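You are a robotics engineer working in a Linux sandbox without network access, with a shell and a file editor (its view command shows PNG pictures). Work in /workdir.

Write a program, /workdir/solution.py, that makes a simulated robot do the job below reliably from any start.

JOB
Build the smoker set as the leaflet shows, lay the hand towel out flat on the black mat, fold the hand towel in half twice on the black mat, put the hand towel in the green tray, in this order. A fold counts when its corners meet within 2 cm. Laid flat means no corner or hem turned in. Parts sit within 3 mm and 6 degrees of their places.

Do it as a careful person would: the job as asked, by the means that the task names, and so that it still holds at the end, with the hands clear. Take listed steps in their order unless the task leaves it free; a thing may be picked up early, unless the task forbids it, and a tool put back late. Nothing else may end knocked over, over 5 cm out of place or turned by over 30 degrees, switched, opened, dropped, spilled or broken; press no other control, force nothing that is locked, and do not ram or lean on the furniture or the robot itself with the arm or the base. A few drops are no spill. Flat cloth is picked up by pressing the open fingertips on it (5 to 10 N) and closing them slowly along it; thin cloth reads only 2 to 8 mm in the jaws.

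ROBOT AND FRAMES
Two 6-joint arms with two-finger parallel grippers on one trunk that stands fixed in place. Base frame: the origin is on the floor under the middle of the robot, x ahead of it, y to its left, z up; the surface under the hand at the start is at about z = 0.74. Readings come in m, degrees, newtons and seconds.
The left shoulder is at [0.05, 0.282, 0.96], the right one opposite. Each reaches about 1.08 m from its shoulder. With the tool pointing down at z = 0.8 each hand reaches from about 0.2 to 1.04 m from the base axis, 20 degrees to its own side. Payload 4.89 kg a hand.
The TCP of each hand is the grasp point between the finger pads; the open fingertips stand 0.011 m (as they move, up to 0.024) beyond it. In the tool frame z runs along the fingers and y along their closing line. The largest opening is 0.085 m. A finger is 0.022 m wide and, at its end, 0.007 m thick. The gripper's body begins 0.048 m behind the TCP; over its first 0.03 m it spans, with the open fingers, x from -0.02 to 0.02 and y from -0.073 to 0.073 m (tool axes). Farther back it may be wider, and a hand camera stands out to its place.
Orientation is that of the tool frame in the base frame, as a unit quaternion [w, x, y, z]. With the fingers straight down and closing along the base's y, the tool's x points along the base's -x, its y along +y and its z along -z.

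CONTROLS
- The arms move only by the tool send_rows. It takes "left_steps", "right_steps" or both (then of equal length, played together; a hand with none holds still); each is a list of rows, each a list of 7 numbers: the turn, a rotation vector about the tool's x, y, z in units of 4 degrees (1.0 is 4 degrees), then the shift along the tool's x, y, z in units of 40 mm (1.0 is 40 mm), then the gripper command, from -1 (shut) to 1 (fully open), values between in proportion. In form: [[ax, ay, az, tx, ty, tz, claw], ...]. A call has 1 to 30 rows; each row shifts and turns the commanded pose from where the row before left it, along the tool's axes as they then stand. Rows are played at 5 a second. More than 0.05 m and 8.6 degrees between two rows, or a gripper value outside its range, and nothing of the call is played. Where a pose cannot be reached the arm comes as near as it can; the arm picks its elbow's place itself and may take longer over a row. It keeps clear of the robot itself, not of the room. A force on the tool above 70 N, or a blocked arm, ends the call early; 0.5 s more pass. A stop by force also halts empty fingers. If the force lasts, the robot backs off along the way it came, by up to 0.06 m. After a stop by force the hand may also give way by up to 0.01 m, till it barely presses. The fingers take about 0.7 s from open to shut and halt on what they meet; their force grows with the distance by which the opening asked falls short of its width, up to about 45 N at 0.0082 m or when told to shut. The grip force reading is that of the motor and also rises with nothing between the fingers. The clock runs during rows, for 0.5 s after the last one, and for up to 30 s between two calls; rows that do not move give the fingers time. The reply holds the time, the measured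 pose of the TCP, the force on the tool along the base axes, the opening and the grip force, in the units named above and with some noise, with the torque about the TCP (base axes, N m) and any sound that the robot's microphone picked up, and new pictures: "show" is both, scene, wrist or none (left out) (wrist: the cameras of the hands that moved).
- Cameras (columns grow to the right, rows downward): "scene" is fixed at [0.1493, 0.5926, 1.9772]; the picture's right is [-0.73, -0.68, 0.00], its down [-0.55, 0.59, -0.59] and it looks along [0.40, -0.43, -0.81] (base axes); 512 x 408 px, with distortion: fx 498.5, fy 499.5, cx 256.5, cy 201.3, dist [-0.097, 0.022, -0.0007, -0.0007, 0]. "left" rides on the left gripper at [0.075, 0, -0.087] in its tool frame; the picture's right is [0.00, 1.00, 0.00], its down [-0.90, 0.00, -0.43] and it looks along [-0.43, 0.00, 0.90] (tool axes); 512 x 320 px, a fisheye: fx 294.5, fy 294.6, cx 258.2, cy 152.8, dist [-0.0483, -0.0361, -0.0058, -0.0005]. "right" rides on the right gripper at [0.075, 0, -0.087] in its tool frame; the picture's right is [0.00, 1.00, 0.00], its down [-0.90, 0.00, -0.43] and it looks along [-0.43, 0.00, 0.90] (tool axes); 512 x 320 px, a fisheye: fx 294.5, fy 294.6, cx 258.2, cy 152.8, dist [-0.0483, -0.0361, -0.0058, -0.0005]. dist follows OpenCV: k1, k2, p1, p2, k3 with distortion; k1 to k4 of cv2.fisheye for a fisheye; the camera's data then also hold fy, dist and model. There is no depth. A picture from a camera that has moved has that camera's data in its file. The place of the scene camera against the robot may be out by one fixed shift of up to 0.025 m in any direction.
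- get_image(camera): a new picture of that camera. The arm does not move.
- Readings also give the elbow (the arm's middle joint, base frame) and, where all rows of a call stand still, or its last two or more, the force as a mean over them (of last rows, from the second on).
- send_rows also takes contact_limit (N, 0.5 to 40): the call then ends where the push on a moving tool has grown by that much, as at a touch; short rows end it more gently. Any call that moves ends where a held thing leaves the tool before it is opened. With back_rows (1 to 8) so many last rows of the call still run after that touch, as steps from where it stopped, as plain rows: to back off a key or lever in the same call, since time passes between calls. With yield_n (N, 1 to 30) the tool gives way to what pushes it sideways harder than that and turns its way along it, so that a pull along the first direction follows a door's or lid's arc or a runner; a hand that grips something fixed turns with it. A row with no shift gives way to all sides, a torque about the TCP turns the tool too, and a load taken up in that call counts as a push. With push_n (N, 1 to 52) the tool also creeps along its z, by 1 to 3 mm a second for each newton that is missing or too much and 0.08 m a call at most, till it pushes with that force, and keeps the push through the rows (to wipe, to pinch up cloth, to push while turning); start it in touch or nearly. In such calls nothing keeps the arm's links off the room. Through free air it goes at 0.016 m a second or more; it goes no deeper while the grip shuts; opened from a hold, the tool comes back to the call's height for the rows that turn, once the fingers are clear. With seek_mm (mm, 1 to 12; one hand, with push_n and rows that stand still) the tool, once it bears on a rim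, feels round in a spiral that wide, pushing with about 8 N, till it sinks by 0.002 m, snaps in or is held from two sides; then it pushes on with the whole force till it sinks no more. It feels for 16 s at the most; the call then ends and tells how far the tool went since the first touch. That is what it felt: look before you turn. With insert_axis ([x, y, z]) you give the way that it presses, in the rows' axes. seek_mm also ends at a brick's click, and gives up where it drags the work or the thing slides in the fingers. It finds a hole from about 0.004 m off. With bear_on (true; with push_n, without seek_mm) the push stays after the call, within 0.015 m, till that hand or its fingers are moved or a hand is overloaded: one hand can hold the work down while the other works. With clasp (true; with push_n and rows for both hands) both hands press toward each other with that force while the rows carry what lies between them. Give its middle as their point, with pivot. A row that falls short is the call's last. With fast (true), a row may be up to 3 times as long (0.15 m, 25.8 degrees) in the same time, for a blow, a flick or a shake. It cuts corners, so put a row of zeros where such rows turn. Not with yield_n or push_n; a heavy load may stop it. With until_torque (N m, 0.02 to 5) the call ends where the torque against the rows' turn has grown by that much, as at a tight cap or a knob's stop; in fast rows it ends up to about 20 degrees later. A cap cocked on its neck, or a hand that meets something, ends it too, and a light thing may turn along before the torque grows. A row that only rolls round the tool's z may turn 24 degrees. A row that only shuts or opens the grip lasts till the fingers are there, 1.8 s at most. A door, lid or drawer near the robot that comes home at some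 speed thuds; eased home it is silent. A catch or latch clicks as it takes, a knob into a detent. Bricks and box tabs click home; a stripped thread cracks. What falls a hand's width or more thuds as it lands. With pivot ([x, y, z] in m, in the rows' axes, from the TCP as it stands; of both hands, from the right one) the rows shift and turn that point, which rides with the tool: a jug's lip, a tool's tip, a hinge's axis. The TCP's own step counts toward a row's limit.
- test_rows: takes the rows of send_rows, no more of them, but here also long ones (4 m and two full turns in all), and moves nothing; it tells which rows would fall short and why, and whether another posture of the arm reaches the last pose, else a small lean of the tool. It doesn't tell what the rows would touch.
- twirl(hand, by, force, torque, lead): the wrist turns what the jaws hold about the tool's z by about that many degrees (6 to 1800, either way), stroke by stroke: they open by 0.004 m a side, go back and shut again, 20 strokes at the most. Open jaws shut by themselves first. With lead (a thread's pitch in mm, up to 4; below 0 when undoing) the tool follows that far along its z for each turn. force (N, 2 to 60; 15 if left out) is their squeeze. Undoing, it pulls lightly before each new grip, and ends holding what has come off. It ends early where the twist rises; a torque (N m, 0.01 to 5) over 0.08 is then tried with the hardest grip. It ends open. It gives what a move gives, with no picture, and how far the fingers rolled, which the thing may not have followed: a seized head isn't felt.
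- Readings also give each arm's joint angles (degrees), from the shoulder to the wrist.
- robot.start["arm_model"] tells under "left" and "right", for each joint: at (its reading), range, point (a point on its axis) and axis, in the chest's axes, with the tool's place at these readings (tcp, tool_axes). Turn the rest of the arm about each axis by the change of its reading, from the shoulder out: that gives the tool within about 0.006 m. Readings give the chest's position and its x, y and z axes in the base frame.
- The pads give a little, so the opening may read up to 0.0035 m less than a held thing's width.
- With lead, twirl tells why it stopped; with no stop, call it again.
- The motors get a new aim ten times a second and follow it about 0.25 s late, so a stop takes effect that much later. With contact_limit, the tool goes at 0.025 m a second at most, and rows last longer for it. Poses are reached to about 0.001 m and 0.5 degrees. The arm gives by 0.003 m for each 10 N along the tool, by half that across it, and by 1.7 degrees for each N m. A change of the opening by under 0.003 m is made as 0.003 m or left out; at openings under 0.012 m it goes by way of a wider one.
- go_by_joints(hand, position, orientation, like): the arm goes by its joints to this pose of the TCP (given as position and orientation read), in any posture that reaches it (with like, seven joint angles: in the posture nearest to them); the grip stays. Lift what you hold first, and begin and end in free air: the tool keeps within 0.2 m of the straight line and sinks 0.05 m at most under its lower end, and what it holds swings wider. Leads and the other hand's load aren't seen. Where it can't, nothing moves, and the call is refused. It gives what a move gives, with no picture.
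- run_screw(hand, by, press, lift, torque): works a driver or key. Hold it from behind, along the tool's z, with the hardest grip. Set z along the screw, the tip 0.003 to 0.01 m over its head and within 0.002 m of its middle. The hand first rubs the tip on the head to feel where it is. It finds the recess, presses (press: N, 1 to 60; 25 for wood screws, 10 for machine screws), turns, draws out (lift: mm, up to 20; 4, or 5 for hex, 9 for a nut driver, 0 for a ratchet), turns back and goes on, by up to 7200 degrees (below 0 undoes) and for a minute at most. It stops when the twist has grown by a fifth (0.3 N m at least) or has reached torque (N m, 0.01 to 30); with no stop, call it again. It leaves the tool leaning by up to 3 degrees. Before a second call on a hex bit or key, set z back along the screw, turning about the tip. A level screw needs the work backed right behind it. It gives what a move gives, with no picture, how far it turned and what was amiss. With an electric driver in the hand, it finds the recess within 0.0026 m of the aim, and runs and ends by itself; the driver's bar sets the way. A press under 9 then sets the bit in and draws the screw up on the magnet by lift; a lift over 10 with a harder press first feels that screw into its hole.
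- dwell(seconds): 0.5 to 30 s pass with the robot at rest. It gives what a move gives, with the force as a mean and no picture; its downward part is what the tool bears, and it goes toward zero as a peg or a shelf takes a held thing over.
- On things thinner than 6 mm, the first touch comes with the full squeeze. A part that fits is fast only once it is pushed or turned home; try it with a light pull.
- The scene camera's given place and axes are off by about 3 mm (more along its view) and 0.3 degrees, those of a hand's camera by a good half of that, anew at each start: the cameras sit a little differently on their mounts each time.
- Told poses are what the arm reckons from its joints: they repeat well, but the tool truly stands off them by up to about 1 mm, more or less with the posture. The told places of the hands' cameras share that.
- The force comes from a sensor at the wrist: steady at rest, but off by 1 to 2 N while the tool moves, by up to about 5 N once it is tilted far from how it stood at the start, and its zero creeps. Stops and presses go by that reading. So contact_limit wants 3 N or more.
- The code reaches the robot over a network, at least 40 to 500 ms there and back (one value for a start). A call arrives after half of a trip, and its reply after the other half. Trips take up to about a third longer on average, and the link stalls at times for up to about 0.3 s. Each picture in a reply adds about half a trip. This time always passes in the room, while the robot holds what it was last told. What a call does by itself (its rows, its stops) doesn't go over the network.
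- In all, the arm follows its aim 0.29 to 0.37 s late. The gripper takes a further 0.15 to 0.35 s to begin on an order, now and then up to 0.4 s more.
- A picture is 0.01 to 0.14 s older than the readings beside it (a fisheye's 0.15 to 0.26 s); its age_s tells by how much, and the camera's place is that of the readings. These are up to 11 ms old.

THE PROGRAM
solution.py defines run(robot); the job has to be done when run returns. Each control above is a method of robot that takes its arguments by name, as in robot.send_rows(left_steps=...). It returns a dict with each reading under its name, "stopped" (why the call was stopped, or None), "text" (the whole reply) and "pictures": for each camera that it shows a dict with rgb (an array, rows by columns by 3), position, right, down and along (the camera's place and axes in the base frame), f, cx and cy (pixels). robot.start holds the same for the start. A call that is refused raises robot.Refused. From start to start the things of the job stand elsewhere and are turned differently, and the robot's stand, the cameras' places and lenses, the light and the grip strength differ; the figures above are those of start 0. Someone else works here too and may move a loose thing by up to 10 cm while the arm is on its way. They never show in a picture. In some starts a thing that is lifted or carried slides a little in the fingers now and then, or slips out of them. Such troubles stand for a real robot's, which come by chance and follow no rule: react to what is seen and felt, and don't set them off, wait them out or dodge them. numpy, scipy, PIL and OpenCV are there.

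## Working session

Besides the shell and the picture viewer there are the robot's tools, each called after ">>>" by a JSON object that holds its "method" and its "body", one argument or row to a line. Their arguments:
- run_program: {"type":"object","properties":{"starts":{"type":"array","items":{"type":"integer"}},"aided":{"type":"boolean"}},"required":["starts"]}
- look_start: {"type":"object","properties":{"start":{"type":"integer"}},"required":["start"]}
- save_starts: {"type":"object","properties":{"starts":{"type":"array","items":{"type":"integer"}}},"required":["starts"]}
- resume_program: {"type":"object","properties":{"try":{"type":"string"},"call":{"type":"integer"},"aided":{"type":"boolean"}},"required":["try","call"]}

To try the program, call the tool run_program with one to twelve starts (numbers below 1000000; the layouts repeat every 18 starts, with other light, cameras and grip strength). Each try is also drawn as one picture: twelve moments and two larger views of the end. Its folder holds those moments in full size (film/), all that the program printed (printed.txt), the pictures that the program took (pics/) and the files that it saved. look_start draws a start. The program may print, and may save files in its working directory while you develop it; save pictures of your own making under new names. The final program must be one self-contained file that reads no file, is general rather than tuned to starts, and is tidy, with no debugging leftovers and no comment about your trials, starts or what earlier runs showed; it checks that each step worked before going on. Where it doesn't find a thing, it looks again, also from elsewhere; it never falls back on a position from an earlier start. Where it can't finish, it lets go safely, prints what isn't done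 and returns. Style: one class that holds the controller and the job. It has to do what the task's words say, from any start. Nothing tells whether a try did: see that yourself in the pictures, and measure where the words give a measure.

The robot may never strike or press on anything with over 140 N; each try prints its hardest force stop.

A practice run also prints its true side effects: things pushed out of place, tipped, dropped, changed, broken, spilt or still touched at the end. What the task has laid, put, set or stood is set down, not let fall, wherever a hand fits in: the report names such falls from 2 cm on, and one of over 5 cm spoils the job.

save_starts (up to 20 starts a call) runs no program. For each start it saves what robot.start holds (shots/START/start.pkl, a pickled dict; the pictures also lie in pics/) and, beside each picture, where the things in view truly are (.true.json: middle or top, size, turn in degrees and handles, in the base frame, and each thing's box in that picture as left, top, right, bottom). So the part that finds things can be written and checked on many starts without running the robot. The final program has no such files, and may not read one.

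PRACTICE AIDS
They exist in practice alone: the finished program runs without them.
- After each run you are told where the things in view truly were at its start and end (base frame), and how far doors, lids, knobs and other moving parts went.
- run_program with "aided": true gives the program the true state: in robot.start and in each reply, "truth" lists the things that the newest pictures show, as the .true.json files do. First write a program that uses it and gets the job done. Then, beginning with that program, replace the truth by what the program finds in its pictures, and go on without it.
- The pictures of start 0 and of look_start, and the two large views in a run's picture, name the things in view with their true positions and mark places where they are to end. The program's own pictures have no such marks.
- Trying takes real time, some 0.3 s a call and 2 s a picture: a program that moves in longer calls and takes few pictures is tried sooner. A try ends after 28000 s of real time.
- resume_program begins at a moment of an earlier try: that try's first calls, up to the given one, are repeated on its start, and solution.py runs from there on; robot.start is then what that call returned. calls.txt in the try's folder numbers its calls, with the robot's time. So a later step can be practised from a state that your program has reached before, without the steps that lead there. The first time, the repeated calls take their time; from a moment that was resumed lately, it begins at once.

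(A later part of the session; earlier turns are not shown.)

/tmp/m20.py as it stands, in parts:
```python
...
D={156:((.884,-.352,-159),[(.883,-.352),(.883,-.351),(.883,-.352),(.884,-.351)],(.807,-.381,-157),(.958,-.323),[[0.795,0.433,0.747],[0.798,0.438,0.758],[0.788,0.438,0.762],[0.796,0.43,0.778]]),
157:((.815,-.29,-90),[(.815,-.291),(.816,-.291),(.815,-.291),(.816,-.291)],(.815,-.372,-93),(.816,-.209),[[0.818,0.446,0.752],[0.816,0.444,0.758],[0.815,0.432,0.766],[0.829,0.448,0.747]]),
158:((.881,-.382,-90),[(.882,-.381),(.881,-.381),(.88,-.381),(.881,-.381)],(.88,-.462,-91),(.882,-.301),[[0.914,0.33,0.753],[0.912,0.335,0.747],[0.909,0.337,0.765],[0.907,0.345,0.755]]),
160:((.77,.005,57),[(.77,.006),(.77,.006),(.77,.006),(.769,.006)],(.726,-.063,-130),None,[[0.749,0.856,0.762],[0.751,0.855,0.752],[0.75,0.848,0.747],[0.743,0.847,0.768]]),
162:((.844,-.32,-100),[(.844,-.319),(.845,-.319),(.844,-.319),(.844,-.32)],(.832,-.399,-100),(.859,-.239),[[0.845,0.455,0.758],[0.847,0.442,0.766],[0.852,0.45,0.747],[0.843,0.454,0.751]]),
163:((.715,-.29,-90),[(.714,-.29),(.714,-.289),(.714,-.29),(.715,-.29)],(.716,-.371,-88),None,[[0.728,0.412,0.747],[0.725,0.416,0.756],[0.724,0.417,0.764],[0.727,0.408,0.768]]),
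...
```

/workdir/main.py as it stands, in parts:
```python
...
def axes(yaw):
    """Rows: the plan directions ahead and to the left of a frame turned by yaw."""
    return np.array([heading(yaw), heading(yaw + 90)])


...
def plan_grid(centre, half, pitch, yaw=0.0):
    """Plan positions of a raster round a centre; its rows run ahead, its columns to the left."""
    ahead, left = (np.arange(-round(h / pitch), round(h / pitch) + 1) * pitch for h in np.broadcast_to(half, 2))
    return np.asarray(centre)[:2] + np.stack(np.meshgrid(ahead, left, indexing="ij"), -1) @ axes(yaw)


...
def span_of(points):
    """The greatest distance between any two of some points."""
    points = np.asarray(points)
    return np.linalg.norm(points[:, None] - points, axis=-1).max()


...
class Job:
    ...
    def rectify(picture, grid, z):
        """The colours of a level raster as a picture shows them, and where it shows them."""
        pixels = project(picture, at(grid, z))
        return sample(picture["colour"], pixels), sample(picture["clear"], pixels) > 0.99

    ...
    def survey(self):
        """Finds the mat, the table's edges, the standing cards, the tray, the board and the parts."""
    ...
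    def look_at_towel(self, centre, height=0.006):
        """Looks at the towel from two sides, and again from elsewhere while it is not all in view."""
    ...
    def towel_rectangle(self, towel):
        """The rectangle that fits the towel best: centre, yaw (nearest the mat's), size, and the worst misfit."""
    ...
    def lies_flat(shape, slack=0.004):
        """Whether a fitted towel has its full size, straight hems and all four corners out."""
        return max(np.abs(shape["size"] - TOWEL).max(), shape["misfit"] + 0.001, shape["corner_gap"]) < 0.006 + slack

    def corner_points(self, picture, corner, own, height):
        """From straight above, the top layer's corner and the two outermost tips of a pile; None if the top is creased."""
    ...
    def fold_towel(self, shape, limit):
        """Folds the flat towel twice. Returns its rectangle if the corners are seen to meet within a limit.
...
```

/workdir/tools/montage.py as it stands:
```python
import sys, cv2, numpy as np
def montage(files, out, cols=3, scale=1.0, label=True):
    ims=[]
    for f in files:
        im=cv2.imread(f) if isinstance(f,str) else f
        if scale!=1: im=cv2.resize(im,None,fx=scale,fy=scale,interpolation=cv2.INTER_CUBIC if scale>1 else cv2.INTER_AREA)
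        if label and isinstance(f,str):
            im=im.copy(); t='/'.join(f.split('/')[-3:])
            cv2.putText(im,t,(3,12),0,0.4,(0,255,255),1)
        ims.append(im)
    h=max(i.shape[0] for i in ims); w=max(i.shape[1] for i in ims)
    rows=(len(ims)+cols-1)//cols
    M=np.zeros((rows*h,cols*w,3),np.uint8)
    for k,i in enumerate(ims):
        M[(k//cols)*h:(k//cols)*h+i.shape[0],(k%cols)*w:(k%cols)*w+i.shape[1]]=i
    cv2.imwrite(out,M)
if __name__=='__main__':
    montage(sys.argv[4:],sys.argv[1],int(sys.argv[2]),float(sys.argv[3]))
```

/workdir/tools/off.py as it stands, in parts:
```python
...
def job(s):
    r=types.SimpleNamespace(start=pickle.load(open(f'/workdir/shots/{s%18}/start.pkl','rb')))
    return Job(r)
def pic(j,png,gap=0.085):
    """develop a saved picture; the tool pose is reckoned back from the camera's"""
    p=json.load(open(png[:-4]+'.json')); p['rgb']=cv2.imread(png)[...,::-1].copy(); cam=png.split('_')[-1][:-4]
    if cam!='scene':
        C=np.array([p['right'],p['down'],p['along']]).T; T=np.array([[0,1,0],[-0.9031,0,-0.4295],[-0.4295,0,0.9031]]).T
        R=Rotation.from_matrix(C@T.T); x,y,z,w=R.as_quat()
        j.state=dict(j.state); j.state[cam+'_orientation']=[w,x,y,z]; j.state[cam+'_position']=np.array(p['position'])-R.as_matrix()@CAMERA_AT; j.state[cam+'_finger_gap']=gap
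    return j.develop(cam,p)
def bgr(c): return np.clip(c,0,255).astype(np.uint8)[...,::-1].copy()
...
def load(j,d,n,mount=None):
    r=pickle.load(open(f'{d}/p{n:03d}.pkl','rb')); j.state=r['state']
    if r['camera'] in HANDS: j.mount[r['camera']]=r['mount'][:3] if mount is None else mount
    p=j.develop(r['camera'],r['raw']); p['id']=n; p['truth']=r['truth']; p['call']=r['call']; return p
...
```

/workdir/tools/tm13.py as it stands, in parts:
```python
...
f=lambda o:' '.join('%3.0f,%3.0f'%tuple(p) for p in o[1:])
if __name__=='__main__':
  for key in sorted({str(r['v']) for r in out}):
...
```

```bash
cd /workdir && sed -n 330,570p src/40_towel.py
```

```text
    def held_edge(self, ahead, height, width, lean=0.0):
        """Poses of both hands holding an edge of the towel across the mat."""
        middle = max(0, width - 0.27) / 3
        return self.cloth_poses({hand: (self.on_mat(ahead, middle + SIDE[hand] * width / 2), height, self.mat_yaw - 90 * SIDE[hand])
                                 for hand in HANDS}, lean, self.mat_yaw)

    def hang_and_lay(self, poses, misses):
        """Lifts the towel by two points, pulls the edge between them taut and lays it out from the far side."""
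        holding = self.pinch(poses)
        tips = {hand: self.fingertips(hand)[:2] for hand in HANDS}
        misses += [tips[hand] for hand in HANDS if hand not in holding]
        if len(holding) < 2 or not self.move(*self.lifting(tips), step=0.035) or not all(map(self.holds_cloth, HANDS)):
            return self.set_cloth_down(HANDS)
        self.move(self.held_edge(0.03, 0.32, 0.32), step=0.005, contact_limit=3)
        width = np.linalg.norm((self.fingertips("left") - self.fingertips("right"))[:2]) - 0.006
        if self.holds_cloth("left") and (width > 0.3 or not self.holds_cloth("right")):
            self.move({"right": (None, None, OPEN)}, {"rows": 5})
            self.rest("right")
            return self.trail_towel()
        free, end = TOWEL - LAY_BITE[0], LAY_BITE[0] - 0.144
        path = ((0.165, free - 0.012, 10), (0.125, free - 0.025, 12), (0.07, free - 0.07, 18), (-0.01, 0.1, 26),
                (end + 0.025, 0.028, 35), (end, 0.011, 35))
        legs = [{**self.held_edge(ahead, height, width, lean), "step": 0.018} for ahead, height, lean in path]
        if self.move(self.held_edge(0.17, free + 0.03, width, 10), {"rows": 3}, *legs, step=0.025):
            self.let_go(HANDS, -heading(self.mat_yaw), 0.025)
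        else:
            self.set_cloth_down(HANDS)

    def spread_towel(self, centre):
        """Works on the towel until it lies flat and square on the mat. Returns the rectangle that fits it."""
        best, stuck, near_misses, trails, misses, last = 0.0, 0, 0, 0, [], None
        for _ in range(60):
            towel = self.look_at_towel(centre)
            shape = self.towel_rectangle(towel)
            if self.lies_flat(shape) and self.on_the_mat(towel, -0.002) and abs(shape["yaw"] - self.mat_yaw) < 15:
                if self.lies_flat(shape, 0.0015 * near_misses) and self.can_fold(shape, 6 + 4 * near_misses):
                    return shape
                near_misses += 1
            if last is not None and np.linalg.norm(towel["centre"] - last) > 0.03:
                misses.clear()
            stuck = 0 if towel["area"] > best + 0.003 else stuck + 1
            best, last, centre = max(best, towel["area"]), towel["centre"], self.mat
            spread, off = towel["area"] / TOWEL ** 2, np.linalg.norm(towel["centre"] - self.mat)
            poses = None
            if off < 0.17 and (spread > 0.8 or spread > 0.36 and stuck % 3 < 2):
                poses = self.choose_pair(towel, (0.1 if spread < 0.85 else 0.03) * min(stuck, 4), misses)
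            if poses is not None:
                self.hang_and_lay(poses, misses)
            elif off > 0.17 and self.beside(towel["centre"], "tray") > 0.03:
                centre = self.drag_towel(towel, misses)
            else:
                side, inset = heading(self.mat_yaw + 135 + 90 * trails), 0.022 * (spread < 0.5 and not misses)
                trails += 1
                if self.take_a_corner(towel, side / 2, "left", misses, inset) is None:
                    centre = towel["centre"]
                else:
                    self.trail_towel()
        raise RuntimeError("the towel would not lie flat on the mat")

    # ------------------------------------------------------------------ folding

    def plan_fold(self, shape, direction, hands):
        """For a fold toward a direction: the towel's length that way, each hand's lane, and its pinch or None."""
        length, width = np.abs(axes(bearing(direction)) @ axes(shape["yaw"]).T) @ shape["size"]
        outward = {hand: heading(shape["yaw"] + 90 * SIDE[hand]) for hand in hands}
        lanes = {hand: shape["centre"] + outward[hand] * (width / 2 - 0.02) * (len(hands) - 1) for hand in hands}
        poses = {hand: self.pinch_pose(hand, lanes[hand] - direction * length / 2, direction, FOLD_BITE,
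                                       outward[hand] if len(hands) == 2 else heading(180)) for hand in hands}
        return length, lanes, poses

    def can_fold(self, shape, askew):
        """Whether both hands can pinch the flat towel's far hem, turned from it by less than some degrees."""
        poses = self.plan_fold(shape, -heading(shape["yaw"]), HANDS)[2].values()
        return all(pose and abs(wrap(self.yaw_of(pose[1]) - shape["yaw"] - 90, 180)) < askew for pose in poses)

    def fold_over(self, shape, direction, hands, thickness, landing):
        """Takes the edge that lies against a direction and lays it on the opposite one, shifted by landing."""
        length, lanes, poses = self.plan_fold(shape, direction, hands)
        if None in poses.values():
            return
        span = length / 2 - FOLD_BITE[0]
        legs = []
        for angle in range(20, 181, 20):
            along, height = -span * np.cos(np.radians(angle)), 0.65 * span * np.sin(np.radians(angle))
            spots = {}
            for hand in hands:
                yaw = self.yaw_of(poses[hand][1])
                spots[hand] = (lanes[hand] + along * direction + landing * angle / 180, height + thickness + 0.007,
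                               yaw + wrap(bearing(direction) - 90 - yaw, 180) * angle / 180)
            legs.append(self.cloth_poses(spots, 35 * max(0, angle - 60) / 120, bearing(-direction)))
        if (len(self.pinch(poses, thickness + 0.004)) == len(hands) and self.move(*legs, step=0.02)
                and all(map(self.holds_cloth, hands))):
            self.let_go(hands, direction, 0.03)
        else:
            self.set_cloth_down(hands)

    def fold_once(self, shape, way, hands, thickness, landing):
        """Folds the towel in half toward a way in its own frame. Returns its rectangle if it is seen folded so."""
        half = shape["size"] * np.where(way, 0.5, 1)
        for _ in range(3):
            own = axes(shape["yaw"])
            self.fold_over(shape, way @ own, hands, thickness, landing @ own)
            towel = self.look_at_towel(shape["centre"] + 0.06 * way @ own, thickness + 0.006)
            before, shape = shape, self.towel_rectangle(towel)
            if not self.on_the_mat(towel, 0.008) or shape["misfit"] > 0.02:
                return None
            if np.abs(shape["size"] - half).max() < 0.014:
                return shape
            if np.abs(shape["size"] - before["size"]).max() > 0.005 or shape["misfit"] > before["misfit"] + 0.003:
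                return None
        return None

    def fold_towel(self, shape, limit):
        """Folds the flat towel twice. Returns its rectangle if the corners are seen to meet within a limit.

        The corners are numbered from the bottom of the pile. The second fold pushes the third one out beyond the
        fourth, so the first fold lays its layer a little the other way. Each fold notes the landing that would
        have been right, and aims at the mean of those noted.
        """
        aims = [np.mean(landings, 0) for landings in self.landings]
        under = [self.look_at_corner(shape, side, 0.006) for side in (1, -1)]
        shape = self.fold_once(shape, np.array([-1, 0]), HANDS, 0.004, aims[0])
        if shape is None:
            return None
        over = [self.look_at_corner(shape, side, 0.01) for side in (1, -1)]
        if any(points is None for points in under + over):
            return None
        own, middle = axes(shape["yaw"]), shape["centre"]
        first, fourth = ((points[1:].mean(0) - middle) @ own.T + [0.0025, 0] for points in under)
        second, third = ((points[0] - middle) @ own.T - 0.001 for points in over)
        self.note("ENDS", (second - first) * 1000, (third - fourth) * 1000)
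        miss = (second - first + third - fourth) / 2 - [-0.0015, 0.005]
        self.landings[0].append(aims[0] - np.clip(miss, -0.012, 0.012))
        if max(span_of([first, second]), span_of([third, fourth])) > limit - 0.003:
            return None
        ahead = np.clip(0.0014 + 0.53 * (first[0] - (3 * fourth[0] + third[0]) / 4), -0.008, 0.008)
        left = np.clip(0.01 - 0.8 * ahead + first[1] - shape["size"][1] / 2, -0.004, 0.012)
        shape = self.fold_once(shape, np.array([0, 1]), ["left"], 0.008, aims[1] + [ahead, left])
        pile = shape and self.look_at_corner(shape, 1, 0.018)
        if pile is None:
            return None
        top, near, outer = (pile - middle) @ own.T
        if outer[1] < top[1] + 0.003:
            return None
        second = first + (second - first) * [0.75, 1]
        third = np.array([top[0] + third[0] - fourth[0] + 0.003, outer[1]])
        miss = (top + third - first - second) / 2
        self.landings[1].append(aims[1] - np.clip(miss, -0.01, 0.01) / [1.45, 0.85])
        self.note("PILE", (np.array([second, third, top, near, outer]) - first) * 1000, span_of([first, second, third, top, near, outer]) * 1000)
        apart = max(span_of([first, second, third, top, near, outer]), outer[1] - first[1] + 0.003)
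        return shape if apart < limit else None

    # ------------------------------------------------------------------ putting the towel in the tray

    @staticmethod
    def open_corner(shape):
        """Where the four corners of the twice folded towel lie, and the way from there to its middle."""
        return shape["centre"] + (shape["size"] / 2 * [-1, 1]) @ axes(shape["yaw"]), heading(shape["yaw"] - 45)

    def locate_tray(self):
        """Makes sure of the tray's place, searching for it if need be."""
        spots = [self.on_mat(*spot) for spot in ((0.15, 0.33), (-0.02, 0.36), (0.15, 0.5), (0.1, 0.15))]
        for spot in [self.places["tray"]] * ("tray" in self.places) + spots:
            pictures = [self.look({"left": self.view_pose("left", at(spot, self.table), 0.4, self.mat_yaw + swing)})[0]
                        for swing in (-45, 0)]
            tray = self.find_tray(pictures)
            if tray is not None:
                self.places["tray"] = tray
                return
        raise RuntimeError("the green tray was not found")

    def lift_by_corners(self, shape):
        """Grips the four corners of the folded towel, with the fingers on the mat to either side, and lifts it."""
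        corner, inward = self.open_corner(shape)
        frame = downward(bearing(inward))
        position = at(corner + CORNER_GRIP * inward, self.table + MAT_THICKNESS + tip_length(OPEN))
        if min(self.hand_clearance(position, frame, OPEN) - 0.004, self.reaches("left", position, frame) - 0.5) < 0:
            return False
        shut = position + (tip_length(0) - tip_length(OPEN)) * UP
        lifts = [{"left": self.cloth_pose("left", corner + along * inward, height, frame)}
                 for along, height in ((0.04, 0.06), (0.08, 0.13), (0.13, 0.21))]
        return self.pinch({"left": (position, frame, OPEN, shut)}, 0.003) and self.move(*lifts, step=0.015)

    def trailing(self, place, floor):
        """Legs that trail the towel, hanging by its corners, down along the diagonal of a square place."""
        way, end = heading(self.mat_yaw + wrap(place[3] - self.mat_yaw, 90) - 45), CORNER_GRIP - 0.093
        path = ((0.06, 0.21), (0.06, 0.15), (0.025, 0.115), (-0.02, 0.07), (end + 0.015, 0.03), (end, 0.006))
        return [{"left": self.cloth_pose("left", place[:2] + way * along, height + floor, downward(bearing(way)))}
                for along, height in path]

    def put_in_tray(self, shape):
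        """Carries the folded towel to the tray and lays it in. False if it could not be lifted."""
        if not self.lift_by_corners(shape):
            self.set_cloth_down(["left"])
            return False
        self.move(self.trailing(self.places["tray"], TRAY_FLOOR)[0], {"rows": 2}, step=0.02)
        tray = self.find_tray([self.snap("left")])
        if tray is not None and np.linalg.norm(tray[:2] - self.places["tray"][:2]) > 0.015:
            self.places["tray"] = tray
        *legs, last = self.trailing(self.places["tray"], TRAY_FLOOR)
        if self.move(*legs, step=0.01):
            self.move(last, step=0.005, contact_limit=6)
        self.let_go(["left"], np.zeros(2), 0.06)
        return True

    def lies_folded_in_tray(self, limit):
        """Whether the towel is seen inside the tray, a quarter of its size, its corners within a limit."""
        tray = self.places["tray"]
        towel = self.look_at_towel(tray[:2], 0.016)
        shape = self.towel_rectangle(towel)
        if not within(towel["outline"], tray[:2], tray[3], TRAY).all() or np.abs(shape["size"] - 0.136).max() > 0.014:
            return False
        pile = self.look_at_corner(shape, 1, 0.018)
        self.note("INTRAY", [] if pile is None else (pile - pile[0]) @ axes(shape["yaw"]).T * 1000, -1 if pile is None else span_of(pile) * 1000)
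        return pile is not None and span_of(pile) < limit

    # ------------------------------------------------------------------ the job

    def put_towel_away(self):
        """Lays the towel out, folds it and puts it in the tray; starts over whenever the corners come out apart."""
        centre = self.on_mat(-0.07, 0.3)
        for limit in FOLD_LIMITS:
            self.left_to_do = STEPS[1:]
            shape, centre = self.spread_towel(centre), self.mat
            self.left_to_do = STEPS[2:]
            shape = self.fold_towel(shape, limit)
            if shape is None:
                continue
            self.left_to_do = STEPS[3:]
            self.locate_tray()
            if self.put_in_tray(shape):
                centre = self.places["tray"][:2]
                if self.lies_folded_in_tray(limit + 0.001):
                    if limit < FOLD_TOLERANCE:
                        return
                    self.left_to_do = STEPS[2:3]
                    break
        raise RuntimeError("the towel's corners were not seen to stay within 2 cm of each other")

    def let_go_safely(self):
```

```bash
cd /workdir && for s in 157 166; do ls runs/020_start$s/pics | grep png | tail -12 | tr '\n' ' '; echo; done; cat runs/020_start157/pics/$(ls runs/020_start157/pics | grep json | tail -1); ls tools
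```

```text
381_left.png 390_left.png 391_right.png 394_left.png 396_left.png 398_left.png 400_left.png 408_left.png 413_left.png 414_right.png 417_left.png 419_left.png 
764_left.png 773_left.png 774_right.png 777_left.png 779_left.png 781_left.png 783_left.png 790_left.png 795_left.png 797_left.png 799_left.png 801_left.png 
{"position": [0.8244, 0.4356, 0.9286], "right": [-1.0, -0.0, 0.0047], "down": [0.0007, 0.9882, 0.153], "along": [-0.0048, 0.153, -0.9882], "f": 294.5, "cx": 258.2, "cy": 152.8, "fy": 294.6, "dist": [-0.0483, -0.0361, -0.0058, -0.0005], "model": "fisheye", "age_s": 0.194}cdata.py
crop.py
cview.py
dry.py
dryfall.py
fitprof.py
geo.py
lay.py
lint.py
montage.py
off.py
ptruth.py
raw.py
stage13.pkl
sub.py
t1.py
t116.py
t135.py
t142.py
t2.py
t3.py
t4.py
t5.py
t6.py
t7.py
t8.py
t8b.py
t8c.py
t9.py
tclose.py
tcorn.py
tdrift.py
tdrift2.py
tf13.py
tfall.py
tfall2.py
tfall3.py
tflat.py
tfold.py
tfold1.py
tland.py
tlevel.py
tlog.py
tm13.py
tmove.py
tneigh.py
tops.py
tparts.py
tpinch16.py
transfers13.pkl
tscore.py
tseq.py
tslip.py
tstage.py
tsum.py
ttin.py
tv.py
twrist.py
vclose.py
vfall.py
y1.py
y2.py
y3.py
y4.py
y5.py
```

```bash
cd /workdir && cat > tools/tend.py <<'E'
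from off import *
src=open('/tmp/m20.py').read(); exec(src[:src.index('for s,')])
TY={156:-17,157:-9,158:7,160:-15,162:2,163:9,166:9,167:11,169:0,170:1,171:-19,173:6}
tiles=[]
for s,v in D.items():
    c=np.array(v[4]); j=job(s); files=sorted(glob.glob(f'/workdir/runs/020_start{s}/pics/*.png'))[-2:]
    ps=[pic(j,f) for f in files]; own=axes(TY[s])*[[1],[-1]]; corner=c[:,:2].mean(0)-0.004*own.sum(0)
    found=[j.corner_points(p,corner,own,0.018) for p in ps]
    good=[f for f in found if f is not None]
    pts,ins=np.mean(good,0),[t-tip for t,_,tip in good]
    if np.linalg.norm(ins[0]-ins[-1])>0.006: pts[0]=pts[2]+max(ins,key=np.linalg.norm)
    print(s,'seen %.1f true %.1f'%(span_of(pts)*1e3,span_of(c[:,:2])*1e3),'seen',np.round((pts-corner)@own.T*1e3).astype(int).tolist(),'true',np.round(np.c_[(c[:,:2]-corner)@own.T,c[:,2]-.74][np.argsort(c[:,2])]*1e3).astype(int).tolist())
    for p,f in zip(ps,found):
        pitch=0.00025; local=plan_grid([0.012,0.012],0.03,pitch); im=bgr(j.rectify(p,corner+local@own,0.758)[0])
        px=lambda q:tuple(int(x) for x in (((q[:2]-corner)@own.T-local[0,0])/pitch)[::-1])
        for k,q in enumerate(c[np.argsort(c[:,2])]):
            e=p['position']; q=e+(q-e)*(0.758-e[2])/(q[2]-e[2]); cv2.circle(im,px(q),3,(0,0,255),-1); cv2.putText(im,str(k+1),px(q),0,.45,(0,0,255))
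        if f is not None:
            for q in f: cv2.drawMarker(im,px(q),(255,0,0),0,8)
        cv2.putText(im,str(s),(3,14),0,.5,(0,255,255)); tiles.append(im)
cv2.imwrite('/workdir/view/tend.png',np.vstack([np.hstack(tiles[i:i+6]) for i in range(0,24,6)]))
E
cd tools && python3 tend.py; ls /workdir/runs/017_start128
```

```text
156 seen 13.3 true 11.3 seen [[12, 9], [0, 4], [0, 4]] true [[5, 5, 7], [7, 0, 18], [-3, 3, 22], [7, 8, 38]]
157 seen 11.6 true 21.3 seen [[1, 13], [0, 2], [2, 1]] true [[13, -3, 7], [2, 1, 12], [0, 3, 18], [1, 15, 26]]
158 seen 7.8 true 16.6 seen [[3, 4], [4, -3], [4, -4]] true [[5, 6, 7], [7, 11, 13], [2, -5, 15], [3, 4, 25]]
160 seen 11.8 true 11.3 seen [[0, 11], [0, 11], [6, 0]] true [[7, 7, 7], [6, 0, 12], [4, -1, 22], [0, 10, 28]]
162 seen 13.6 true 13.2 seen [[2, 14], [0, 1], [2, 0]] true [[9, 4, 7], [0, 0, 11], [2, -1, 18], [4, 12, 26]]
163 seen 9.1 true 9.5 seen [[4, 10], [3, 1], [2, 1]] true [[6, 6, 7], [3, 1, 16], [3, 0, 24], [4, 9, 28]]
166 seen 16.2 true 20.2 seen [[-1, 15], [-6, 4], [5, -1]] true [[12, -2, 7], [6, -1, 12], [-3, 4, 12], [2, 15, 26]]
167 seen 13.1 true 17.7 seen [[0, 13], [-1, 1], [-1, 0]] true [[10, -1, 7], [4, 1, 13], [0, 2, 19], [2, 15, 28]]
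169 seen 17.1 true 16.3 seen [[6, 15], [4, -2], [4, -2]] true [[3, 4, 8], [3, -4, 13], [4, 4, 22], [6, 13, 26]]
170 seen 7.9 true 17.7 seen [[-1, 10], [-1, 3], [0, 2]] true [[14, -1, 7], [0, 2, 13], [0, 3, 19], [1, 11, 29]]
171 seen 10.7 true 11.2 seen [[5, 8], [3, -3], [3, -3]] true [[3, 7, 7], [6, 5, 12], [2, -4, 24], [5, 7, 27]]
173 seen 13.6 true 13.0 seen [[6, 12], [5, -1], [5, -1]] true [[4, 5, 7], [3, 4, 16], [3, -3, 20], [6, 10, 38]]
calls.txt
film
film.png
pics
printed.txt
solution.py
```

View /workdir/view/tend.png

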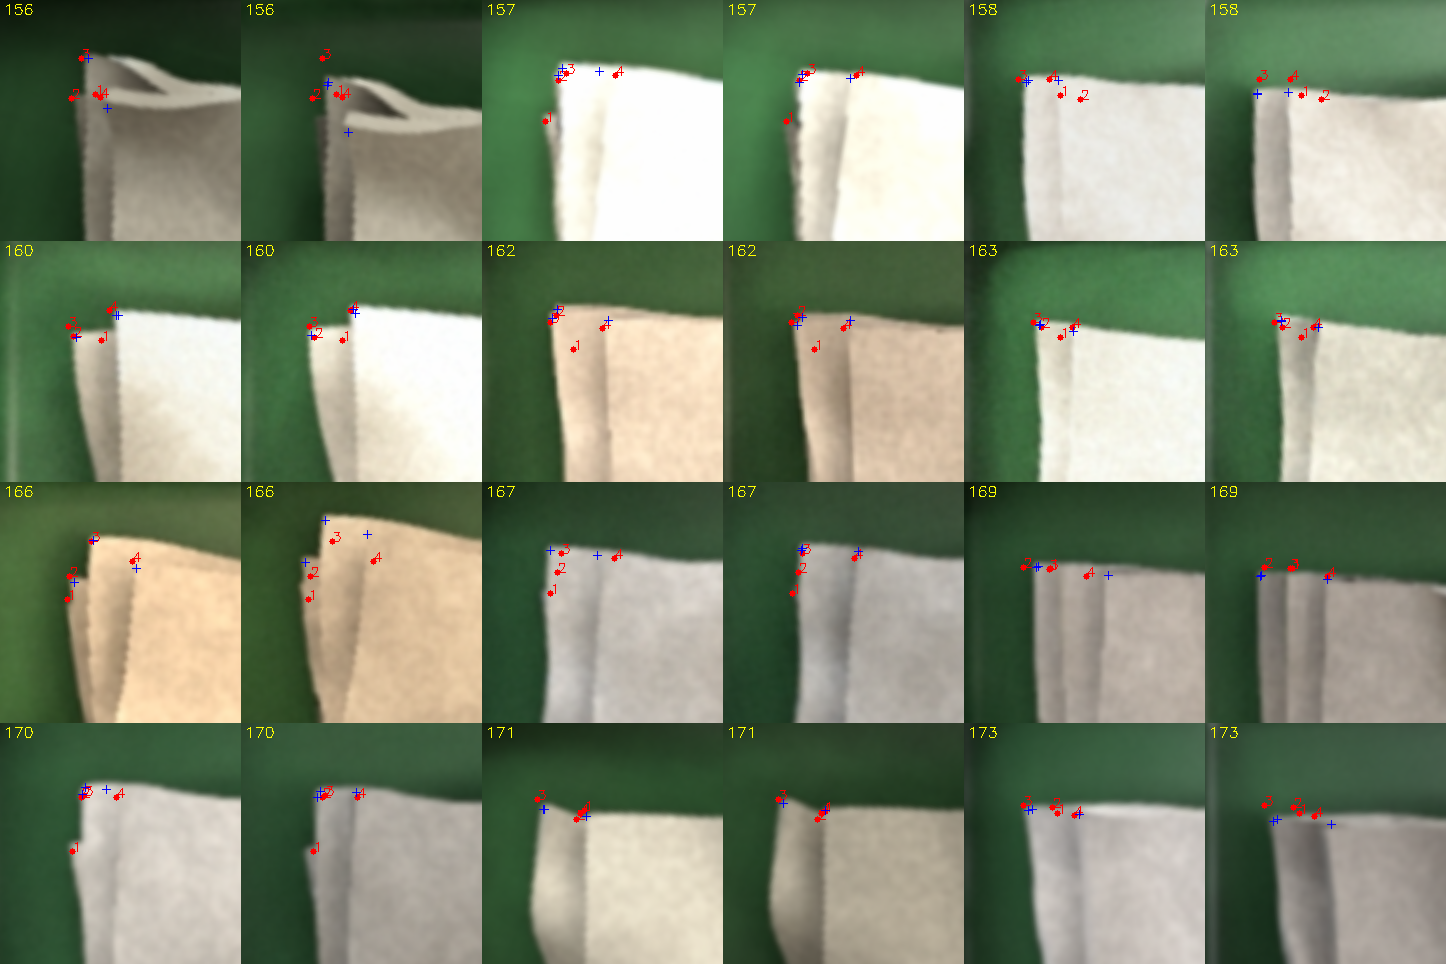

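```bash
cd /workdir && cat > tools/treplay.py <<'E'
from off import *
src=open('/tmp/m20.py').read(); exec(src[:src.index('for s,')])
class R(Job):
    def snap(s,c):
        f=s.queue.pop(0); assert c in f[-10:],(c,f); p=pic(s,f); p['f_']=f; return p
    def approach(s,*a,**k): return True
    def move(s,*a,**k): return True
    def rest(s,*a): pass
    def fold_over(s,*a): pass
    def note(s,*a): s.notes.append(a)
    def look_at_corner(s,*a):
        r=super().look_at_corner(*a); s.looks.append((a,r)); return r
def replay(d,s):
    j=R(job(s).robot); j.notes=[]; j.looks=[]
    files=sorted(glob.glob(d+'/pics/*.png')); j.state=dict(j.state); raws={}
    for f in files[:3]:
        p=json.load(open(f[:-4]+'.json')); p['rgb']=cv2.imread(f)[...,::-1].copy(); raws[f.split('_')[-1][:-4]]=p
    j.state['pictures']=raws; j.queue=files[3:]
    j.find_things=lambda *a:None
    j.survey()
    for n in range(23,34):
        try:
            j.queue=files[-n:]; j.notes=[]; j.looks=[]
            shape=j.towel_rectangle(j.look_at_towel(j.mat))
            if not j.lies_flat(shape): continue
            sh=j.fold_towel(shape,0.03)
            if sh is None: continue
            j.shape=sh; j.flat=shape; j.left=list(j.queue); return j
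        except (AssertionError,IndexError,RuntimeError) as e: pass
if __name__=='__main__':
  TY={156:-17,157:-9,158:7,160:-15,162:2,163:9,166:9,167:11,169:0,170:1,171:-19,173:6}
  for s in list(D)[int(sys.argv[1])::2]:
    j=replay(f'/workdir/runs/020_start{s}',s)
    if j is None: print(s,'no'); continue
    c=np.array(D[s][4]); c=c[np.argsort(c[:,2])]; loc=(c[:,:2]-c[0,:2])@axes(TY[s]).T*1e3
    e,p=j.notes[-2:]
    print(s,'ENDS',np.round(e[1]).tolist(),np.round(e[2]).tolist(),'PILE 2,3,4,near,outer',np.round(p[1]).astype(int).tolist(),'%.0f'%p[2],'END 2,3,4',np.round(loc[1:]).astype(int).tolist(),'%.0f'%(span_of(loc)))
E
cd tools && (OMP_NUM_THREADS=1 python3 treplay.py 0 & OMP_NUM_THREADS=1 python3 treplay.py 1; wait) | sort; cat tm13.py | head -50
```

```text
156 ENDS [7.0, 3.0] [-6.0, 3.0] PILE 2,3,4,near,outer [[5, 3], [0, 5], [3, -8], [2, 5], [2, 5]] 13 END 2,3,4 [[1, 6], [-8, 3], [2, -3]] 11
157 no
158 no
160 ENDS [-3.0, 3.0] [1.0, 5.0] PILE 2,3,4,near,outer [[-3, 3], [4, 9], [-1, -4], [0, 2], [7, 9]] 15 END 2,3,4 [[-1, 7], [-3, 7], [-7, -3]] 11
162 ENDS [-9.0, 5.0] [-12.0, 5.0] PILE 2,3,4,near,outer [[-7, 5], [-7, 5], [2, -8], [-7, 5], [-8, 5]] 16 END 2,3,4 [[-9, 4], [-7, 5], [-5, -8]] 13
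163 ENDS [5.0, 7.0] [-3.0, 3.0] PILE 2,3,4,near,outer [[4, 7], [0, 10], [0, -3], [0, 7], [5, 10]] 14 END 2,3,4 [[-2, 4], [-3, 6], [-2, -4]] 9
166 no
167 no
169 ENDS [2.0, 10.0] [-2.0, 7.0] PILE 2,3,4,near,outer [[2, 10], [4, 9], [3, -7], [-1, 8], [0, 9]] 17 END 2,3,4 [[0, 7], [1, 0], [3, -9]] 16
170 ENDS [-4.0, 6.0] [1.0, 8.0] PILE 2,3,4,near,outer [[-3, 6], [7, 5], [3, -7], [-2, 5], [-2, 5]] 14 END 2,3,4 [[-14, -3], [-14, -4], [-13, -12]] 18
171 ENDS [3.0, 2.0] [-4.0, -1.0] PILE 2,3,4,near,outer [[2, 2], [-1, 9], [0, -6], [4, 8], [4, 9]] 15 END 2,3,4 [[3, 2], [-2, 11], [2, 1]] 11
173 ENDS [8.0, 5.0] [-11.0, 6.0] PILE 2,3,4,near,outer [[6, 5], [-3, 6], [5, -5], [-3, 6], [-3, 6]] 14 END 2,3,4 [[-1, 1], [-1, 8], [3, -4]] 13
import sys
sys.path.insert(0,'/workdir/tools')
from off import *
"""corner offsets (towel frame, relative to corner 1) before, at pinch, at release, after a transfer and after a pat"""
out=[]
for d in sys.argv[1:]:
    ev=events(d); j=job(0); order=None; name=d.split('start')[1].strip('/'); rec=None; done=None
    def off(e,yaw):
        c=np.array(e['truth']['hand towel']['own_corners'])[order]
        return (c[:,:2]-c[0,:2])@axes(yaw).T*1000
    for e in ev:
        if e['tag']=='order': order=e['order']
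        if e['tag']=='towel' and e['towel'] is not None:
            setenv(j,e); sh=j.towel_rectangle(e['towel'])
            if e['stage'] in('move','tray') and rec and 'release' in rec:
                rec['end']=off(e,yaw1); rec['v']=e['v']; rec['name']=name+':%d'%e['pics'][0]; rec['st']=e['stage']; rec['sh']=sh; rec['z']=np.array(e['truth']['hand towel']['own_corners'])[order][:,2]*1000-742; out.append(rec); done=rec
            rec=None; last=e; yaw0=sh['yaw']
        if e['tag']=='patted': done['pat']=off(e,yaw1); last=e
        if e['tag']=='pinched' and e['stage'] in('move','tray'):
            rec=dict(before=off(last,yaw0),pinched=off(e,yaw0),gap=e['gaps']['left']); yaw1=wrap(j.places['tray'][3],90) if e['stage']=='tray' else j.mat_yaw
        if e['tag']=='release' and rec: rec['release']=off(e,yaw1); rec['gap2']=e['gaps']['left']
sp=lambda o:np.linalg.norm(o[:,None]-o[None],axis=-1).max()
f=lambda o:' '.join('%3.0f,%3.0f'%tuple(p) for p in o[1:])
if __name__=='__main__':
  for key in sorted({str(r['v']) for r in out}):
    g=[r for r in out if str(r['v'])==key]; ok=[r for r in g if sp(r['end'])<45]
    print(key,len(g),'gap %.1f..%.1f'%(min(r['gap'] for r in g)*1000,max(r['gap'] for r in g)*1000))
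    print('    ',' '.join('%s%d>%d>%d'%(r['st'][0],sp(r['before']),sp(r['release']),sp(r['end']))+('p%d'%sp(r['pat']) if 'pat' in r else '') for r in g))
    for a,b in(('before','release'),('release','end'),('before','end')):
        D=np.array([r[b]-r[a] for r in ok]); print('      %7s>%7s'%(a,b),f(np.median(D,0)),' sd',f(D.std(0)))
  D=np.array([r['pat']-r['end'] for r in out if 'pat' in r]); print('pat',f(np.median(D,0)),' sd',f(D.std(0)))
```

```bash
cd /workdir && ls && wc -l src/*.py solution.py && cat tools/tend.py && cat /tmp/m20.py | head -60
```

```text
__pycache__
build.sh
dev.py
final.sh
lib.py
main.py
pics
runs
shots
solution.py
solution_017.py
solution_020.py
src
src_v1
src_v10
src_v2
src_v3
src_v4
src_v5
src_v6
src_v7
src_v8
src_v9
start0
tools
view
   270 src/00_head.py
   155 src/10_motion.py
   322 src/20_vision.py
   480 src/30_parts.py
   154 src/35_fallen.py
   587 src/40_towel.py
     3 src/90_tail.py
  1961 solution.py
  3932 total
from off import *
src=open('/tmp/m20.py').read(); exec(src[:src.index('for s,')])
TY={156:-17,157:-9,158:7,160:-15,162:2,163:9,166:9,167:11,169:0,170:1,171:-19,173:6}
tiles=[]
for s,v in D.items():
    c=np.array(v[4]); j=job(s); files=sorted(glob.glob(f'/workdir/runs/020_start{s}/pics/*.png'))[-2:]
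    ps=[pic(j,f) for f in files]; own=axes(TY[s])*[[1],[-1]]; corner=c[:,:2].mean(0)-0.004*own.sum(0)
    found=[j.corner_points(p,corner,own,0.018) for p in ps]
    good=[f for f in found if f is not None]
    pts,ins=np.mean(good,0),[t-tip for t,_,tip in good]
    if np.linalg.norm(ins[0]-ins[-1])>0.006: pts[0]=pts[2]+max(ins,key=np.linalg.norm)
    print(s,'seen %.1f true %.1f'%(span_of(pts)*1e3,span_of(c[:,:2])*1e3),'seen',np.round((pts-corner)@own.T*1e3).astype(int).tolist(),'true',np.round(np.c_[(c[:,:2]-corner)@own.T,c[:,2]-.74][np.argsort(c[:,2])]*1e3).astype(int).tolist())
    for p,f in zip(ps,found):
        pitch=0.00025; local=plan_grid([0.012,0.012],0.03,pitch); im=bgr(j.rectify(p,corner+local@own,0.758)[0])
        px=lambda q:tuple(int(x) for x in (((q[:2]-corner)@own.T-local[0,0])/pitch)[::-1])
        for k,q in enumerate(c[np.argsort(c[:,2])]):
            e=p['position']; q=e+(q-e)*(0.758-e[2])/(q[2]-e[2]); cv2.circle(im,px(q),3,(0,0,255),-1); cv2.putText(im,str(k+1),px(q),0,.45,(0,0,255))
        if f is not None:
            for q in f: cv2.drawMarker(im,px(q),(255,0,0),0,8)
        cv2.putText(im,str(s),(3,14),0,.5,(0,255,255)); tiles.append(im)
cv2.imwrite('/workdir/view/tend.png',np.vstack([np.hstack(tiles[i:i+6]) for i in range(0,24,6)]))
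import numpy as np, itertools
D={156:((.884,-.352,-159),[(.883,-.352),(.883,-.351),(.883,-.352),(.884,-.351)],(.807,-.381,-157),(.958,-.323),[[0.795,0.433,0.747],[0.798,0.438,0.758],[0.788,0.438,0.762],[0.796,0.43,0.778]]),
157:((.815,-.29,-90),[(.815,-.291),(.816,-.291),(.815,-.291),(.816,-.291)],(.815,-.372,-93),(.816,-.209),[[0.818,0.446,0.752],[0.816,0.444,0.758],[0.815,0.432,0.766],[0.829,0.448,0.747]]),
158:((.881,-.382,-90),[(.882,-.381),(.881,-.381),(.88,-.381),(.881,-.381)],(.88,-.462,-91),(.882,-.301),[[0.914,0.33,0.753],[0.912,0.335,0.747],[0.909,0.337,0.765],[0.907,0.345,0.755]]),
160:((.77,.005,57),[(.77,.006),(.77,.006),(.77,.006),(.769,.006)],(.726,-.063,-130),None,[[0.749,0.856,0.762],[0.751,0.855,0.752],[0.75,0.848,0.747],[0.743,0.847,0.768]]),
162:((.844,-.32,-100),[(.844,-.319),(.845,-.319),(.844,-.319),(.844,-.32)],(.832,-.399,-100),(.859,-.239),[[0.845,0.455,0.758],[0.847,0.442,0.766],[0.852,0.45,0.747],[0.843,0.454,0.751]]),
163:((.715,-.29,-90),[(.714,-.29),(.714,-.289),(.714,-.29),(.715,-.29)],(.716,-.371,-88),None,[[0.728,0.412,0.747],[0.725,0.416,0.756],[0.724,0.417,0.764],[0.727,0.408,0.768]]),
166:((.786,-.159,-90),[(.787,-.16),(.787,-.159),(.787,-.16),(.786,-.16)],(.788,-.241,-89),(.785,-.078),[[0.791,0.528,0.752],[0.783,0.521,0.752],[0.79,0.511,0.766],[0.797,0.53,0.747]]),
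167:((.878,-.271,176),[(.878,-.272),(.879,-.272),(.878,-.272),(.878,-.272)],(.96,-.278,-7),(.796,-.266),[[0.787,0.474,0.753],[0.783,0.472,0.759],[0.787,0.46,0.768],[0.792,0.477,0.747]]),
169:((.712,-.285,-90),[(.71,-.285),(.711,-.285),(.712,-.285),(.711,-.284)],(.71,-.366,-90),(.712,-.203),[[0.695,0.44,0.753],[0.695,0.433,0.748],[0.698,0.424,0.766],[0.696,0.433,0.762]]),
170:((.708,-.21,96),[(.708,-.21),(.709,-.21),(.708,-.21),(.707,-.211)],(.717,-.289,-84),(.7,-.128),[[0.728,0.49,0.753],[0.728,0.489,0.759],[0.729,0.481,0.769],[0.742,0.493,0.747]]),
171:((.815,-.29,-90),[(.816,-.289),(.815,-.288),(.815,-.289),(.815,-.288)],(.815,-.37,-91),(.816,-.208),[[0.865,0.418,0.747],[0.867,0.418,0.767],[0.867,0.429,0.764],[0.868,0.419,0.752]]),
173:((.798,-.357,-91),[(.799,-.356),(.798,-.356),(.799,-.357),(.798,-.356)],(.796,-.437,-94),(.799,-.277),[[0.845,0.364,0.747],[0.844,0.365,0.756],[0.843,0.372,0.76],[0.848,0.36,0.778]])}
for s,(b,t,tin,dish,c) in D.items():
    y=(b[2]+180)%180-180; h=np.array([np.cos(np.radians(y)),np.sin(np.radians(y))])*.0811; B=np.array(b[:2]); c=np.array(c)
    print(s,'tower',[round(np.linalg.norm(p-B)*1e3,1) for p in np.array(t)],'tin %.1f %d'%(np.linalg.norm(tin[:2]-B-h)*1e3,(tin[2]-y+180)%360-180),'dish',dish and round(np.linalg.norm(dish-B+h)*1e3,1),'corners xy %.1f 3d %.1f'%tuple(max(np.linalg.norm(p[:k]-q[:k]) for p,q in itertools.combinations(c,2))*1e3 for k in(2,3)))
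```

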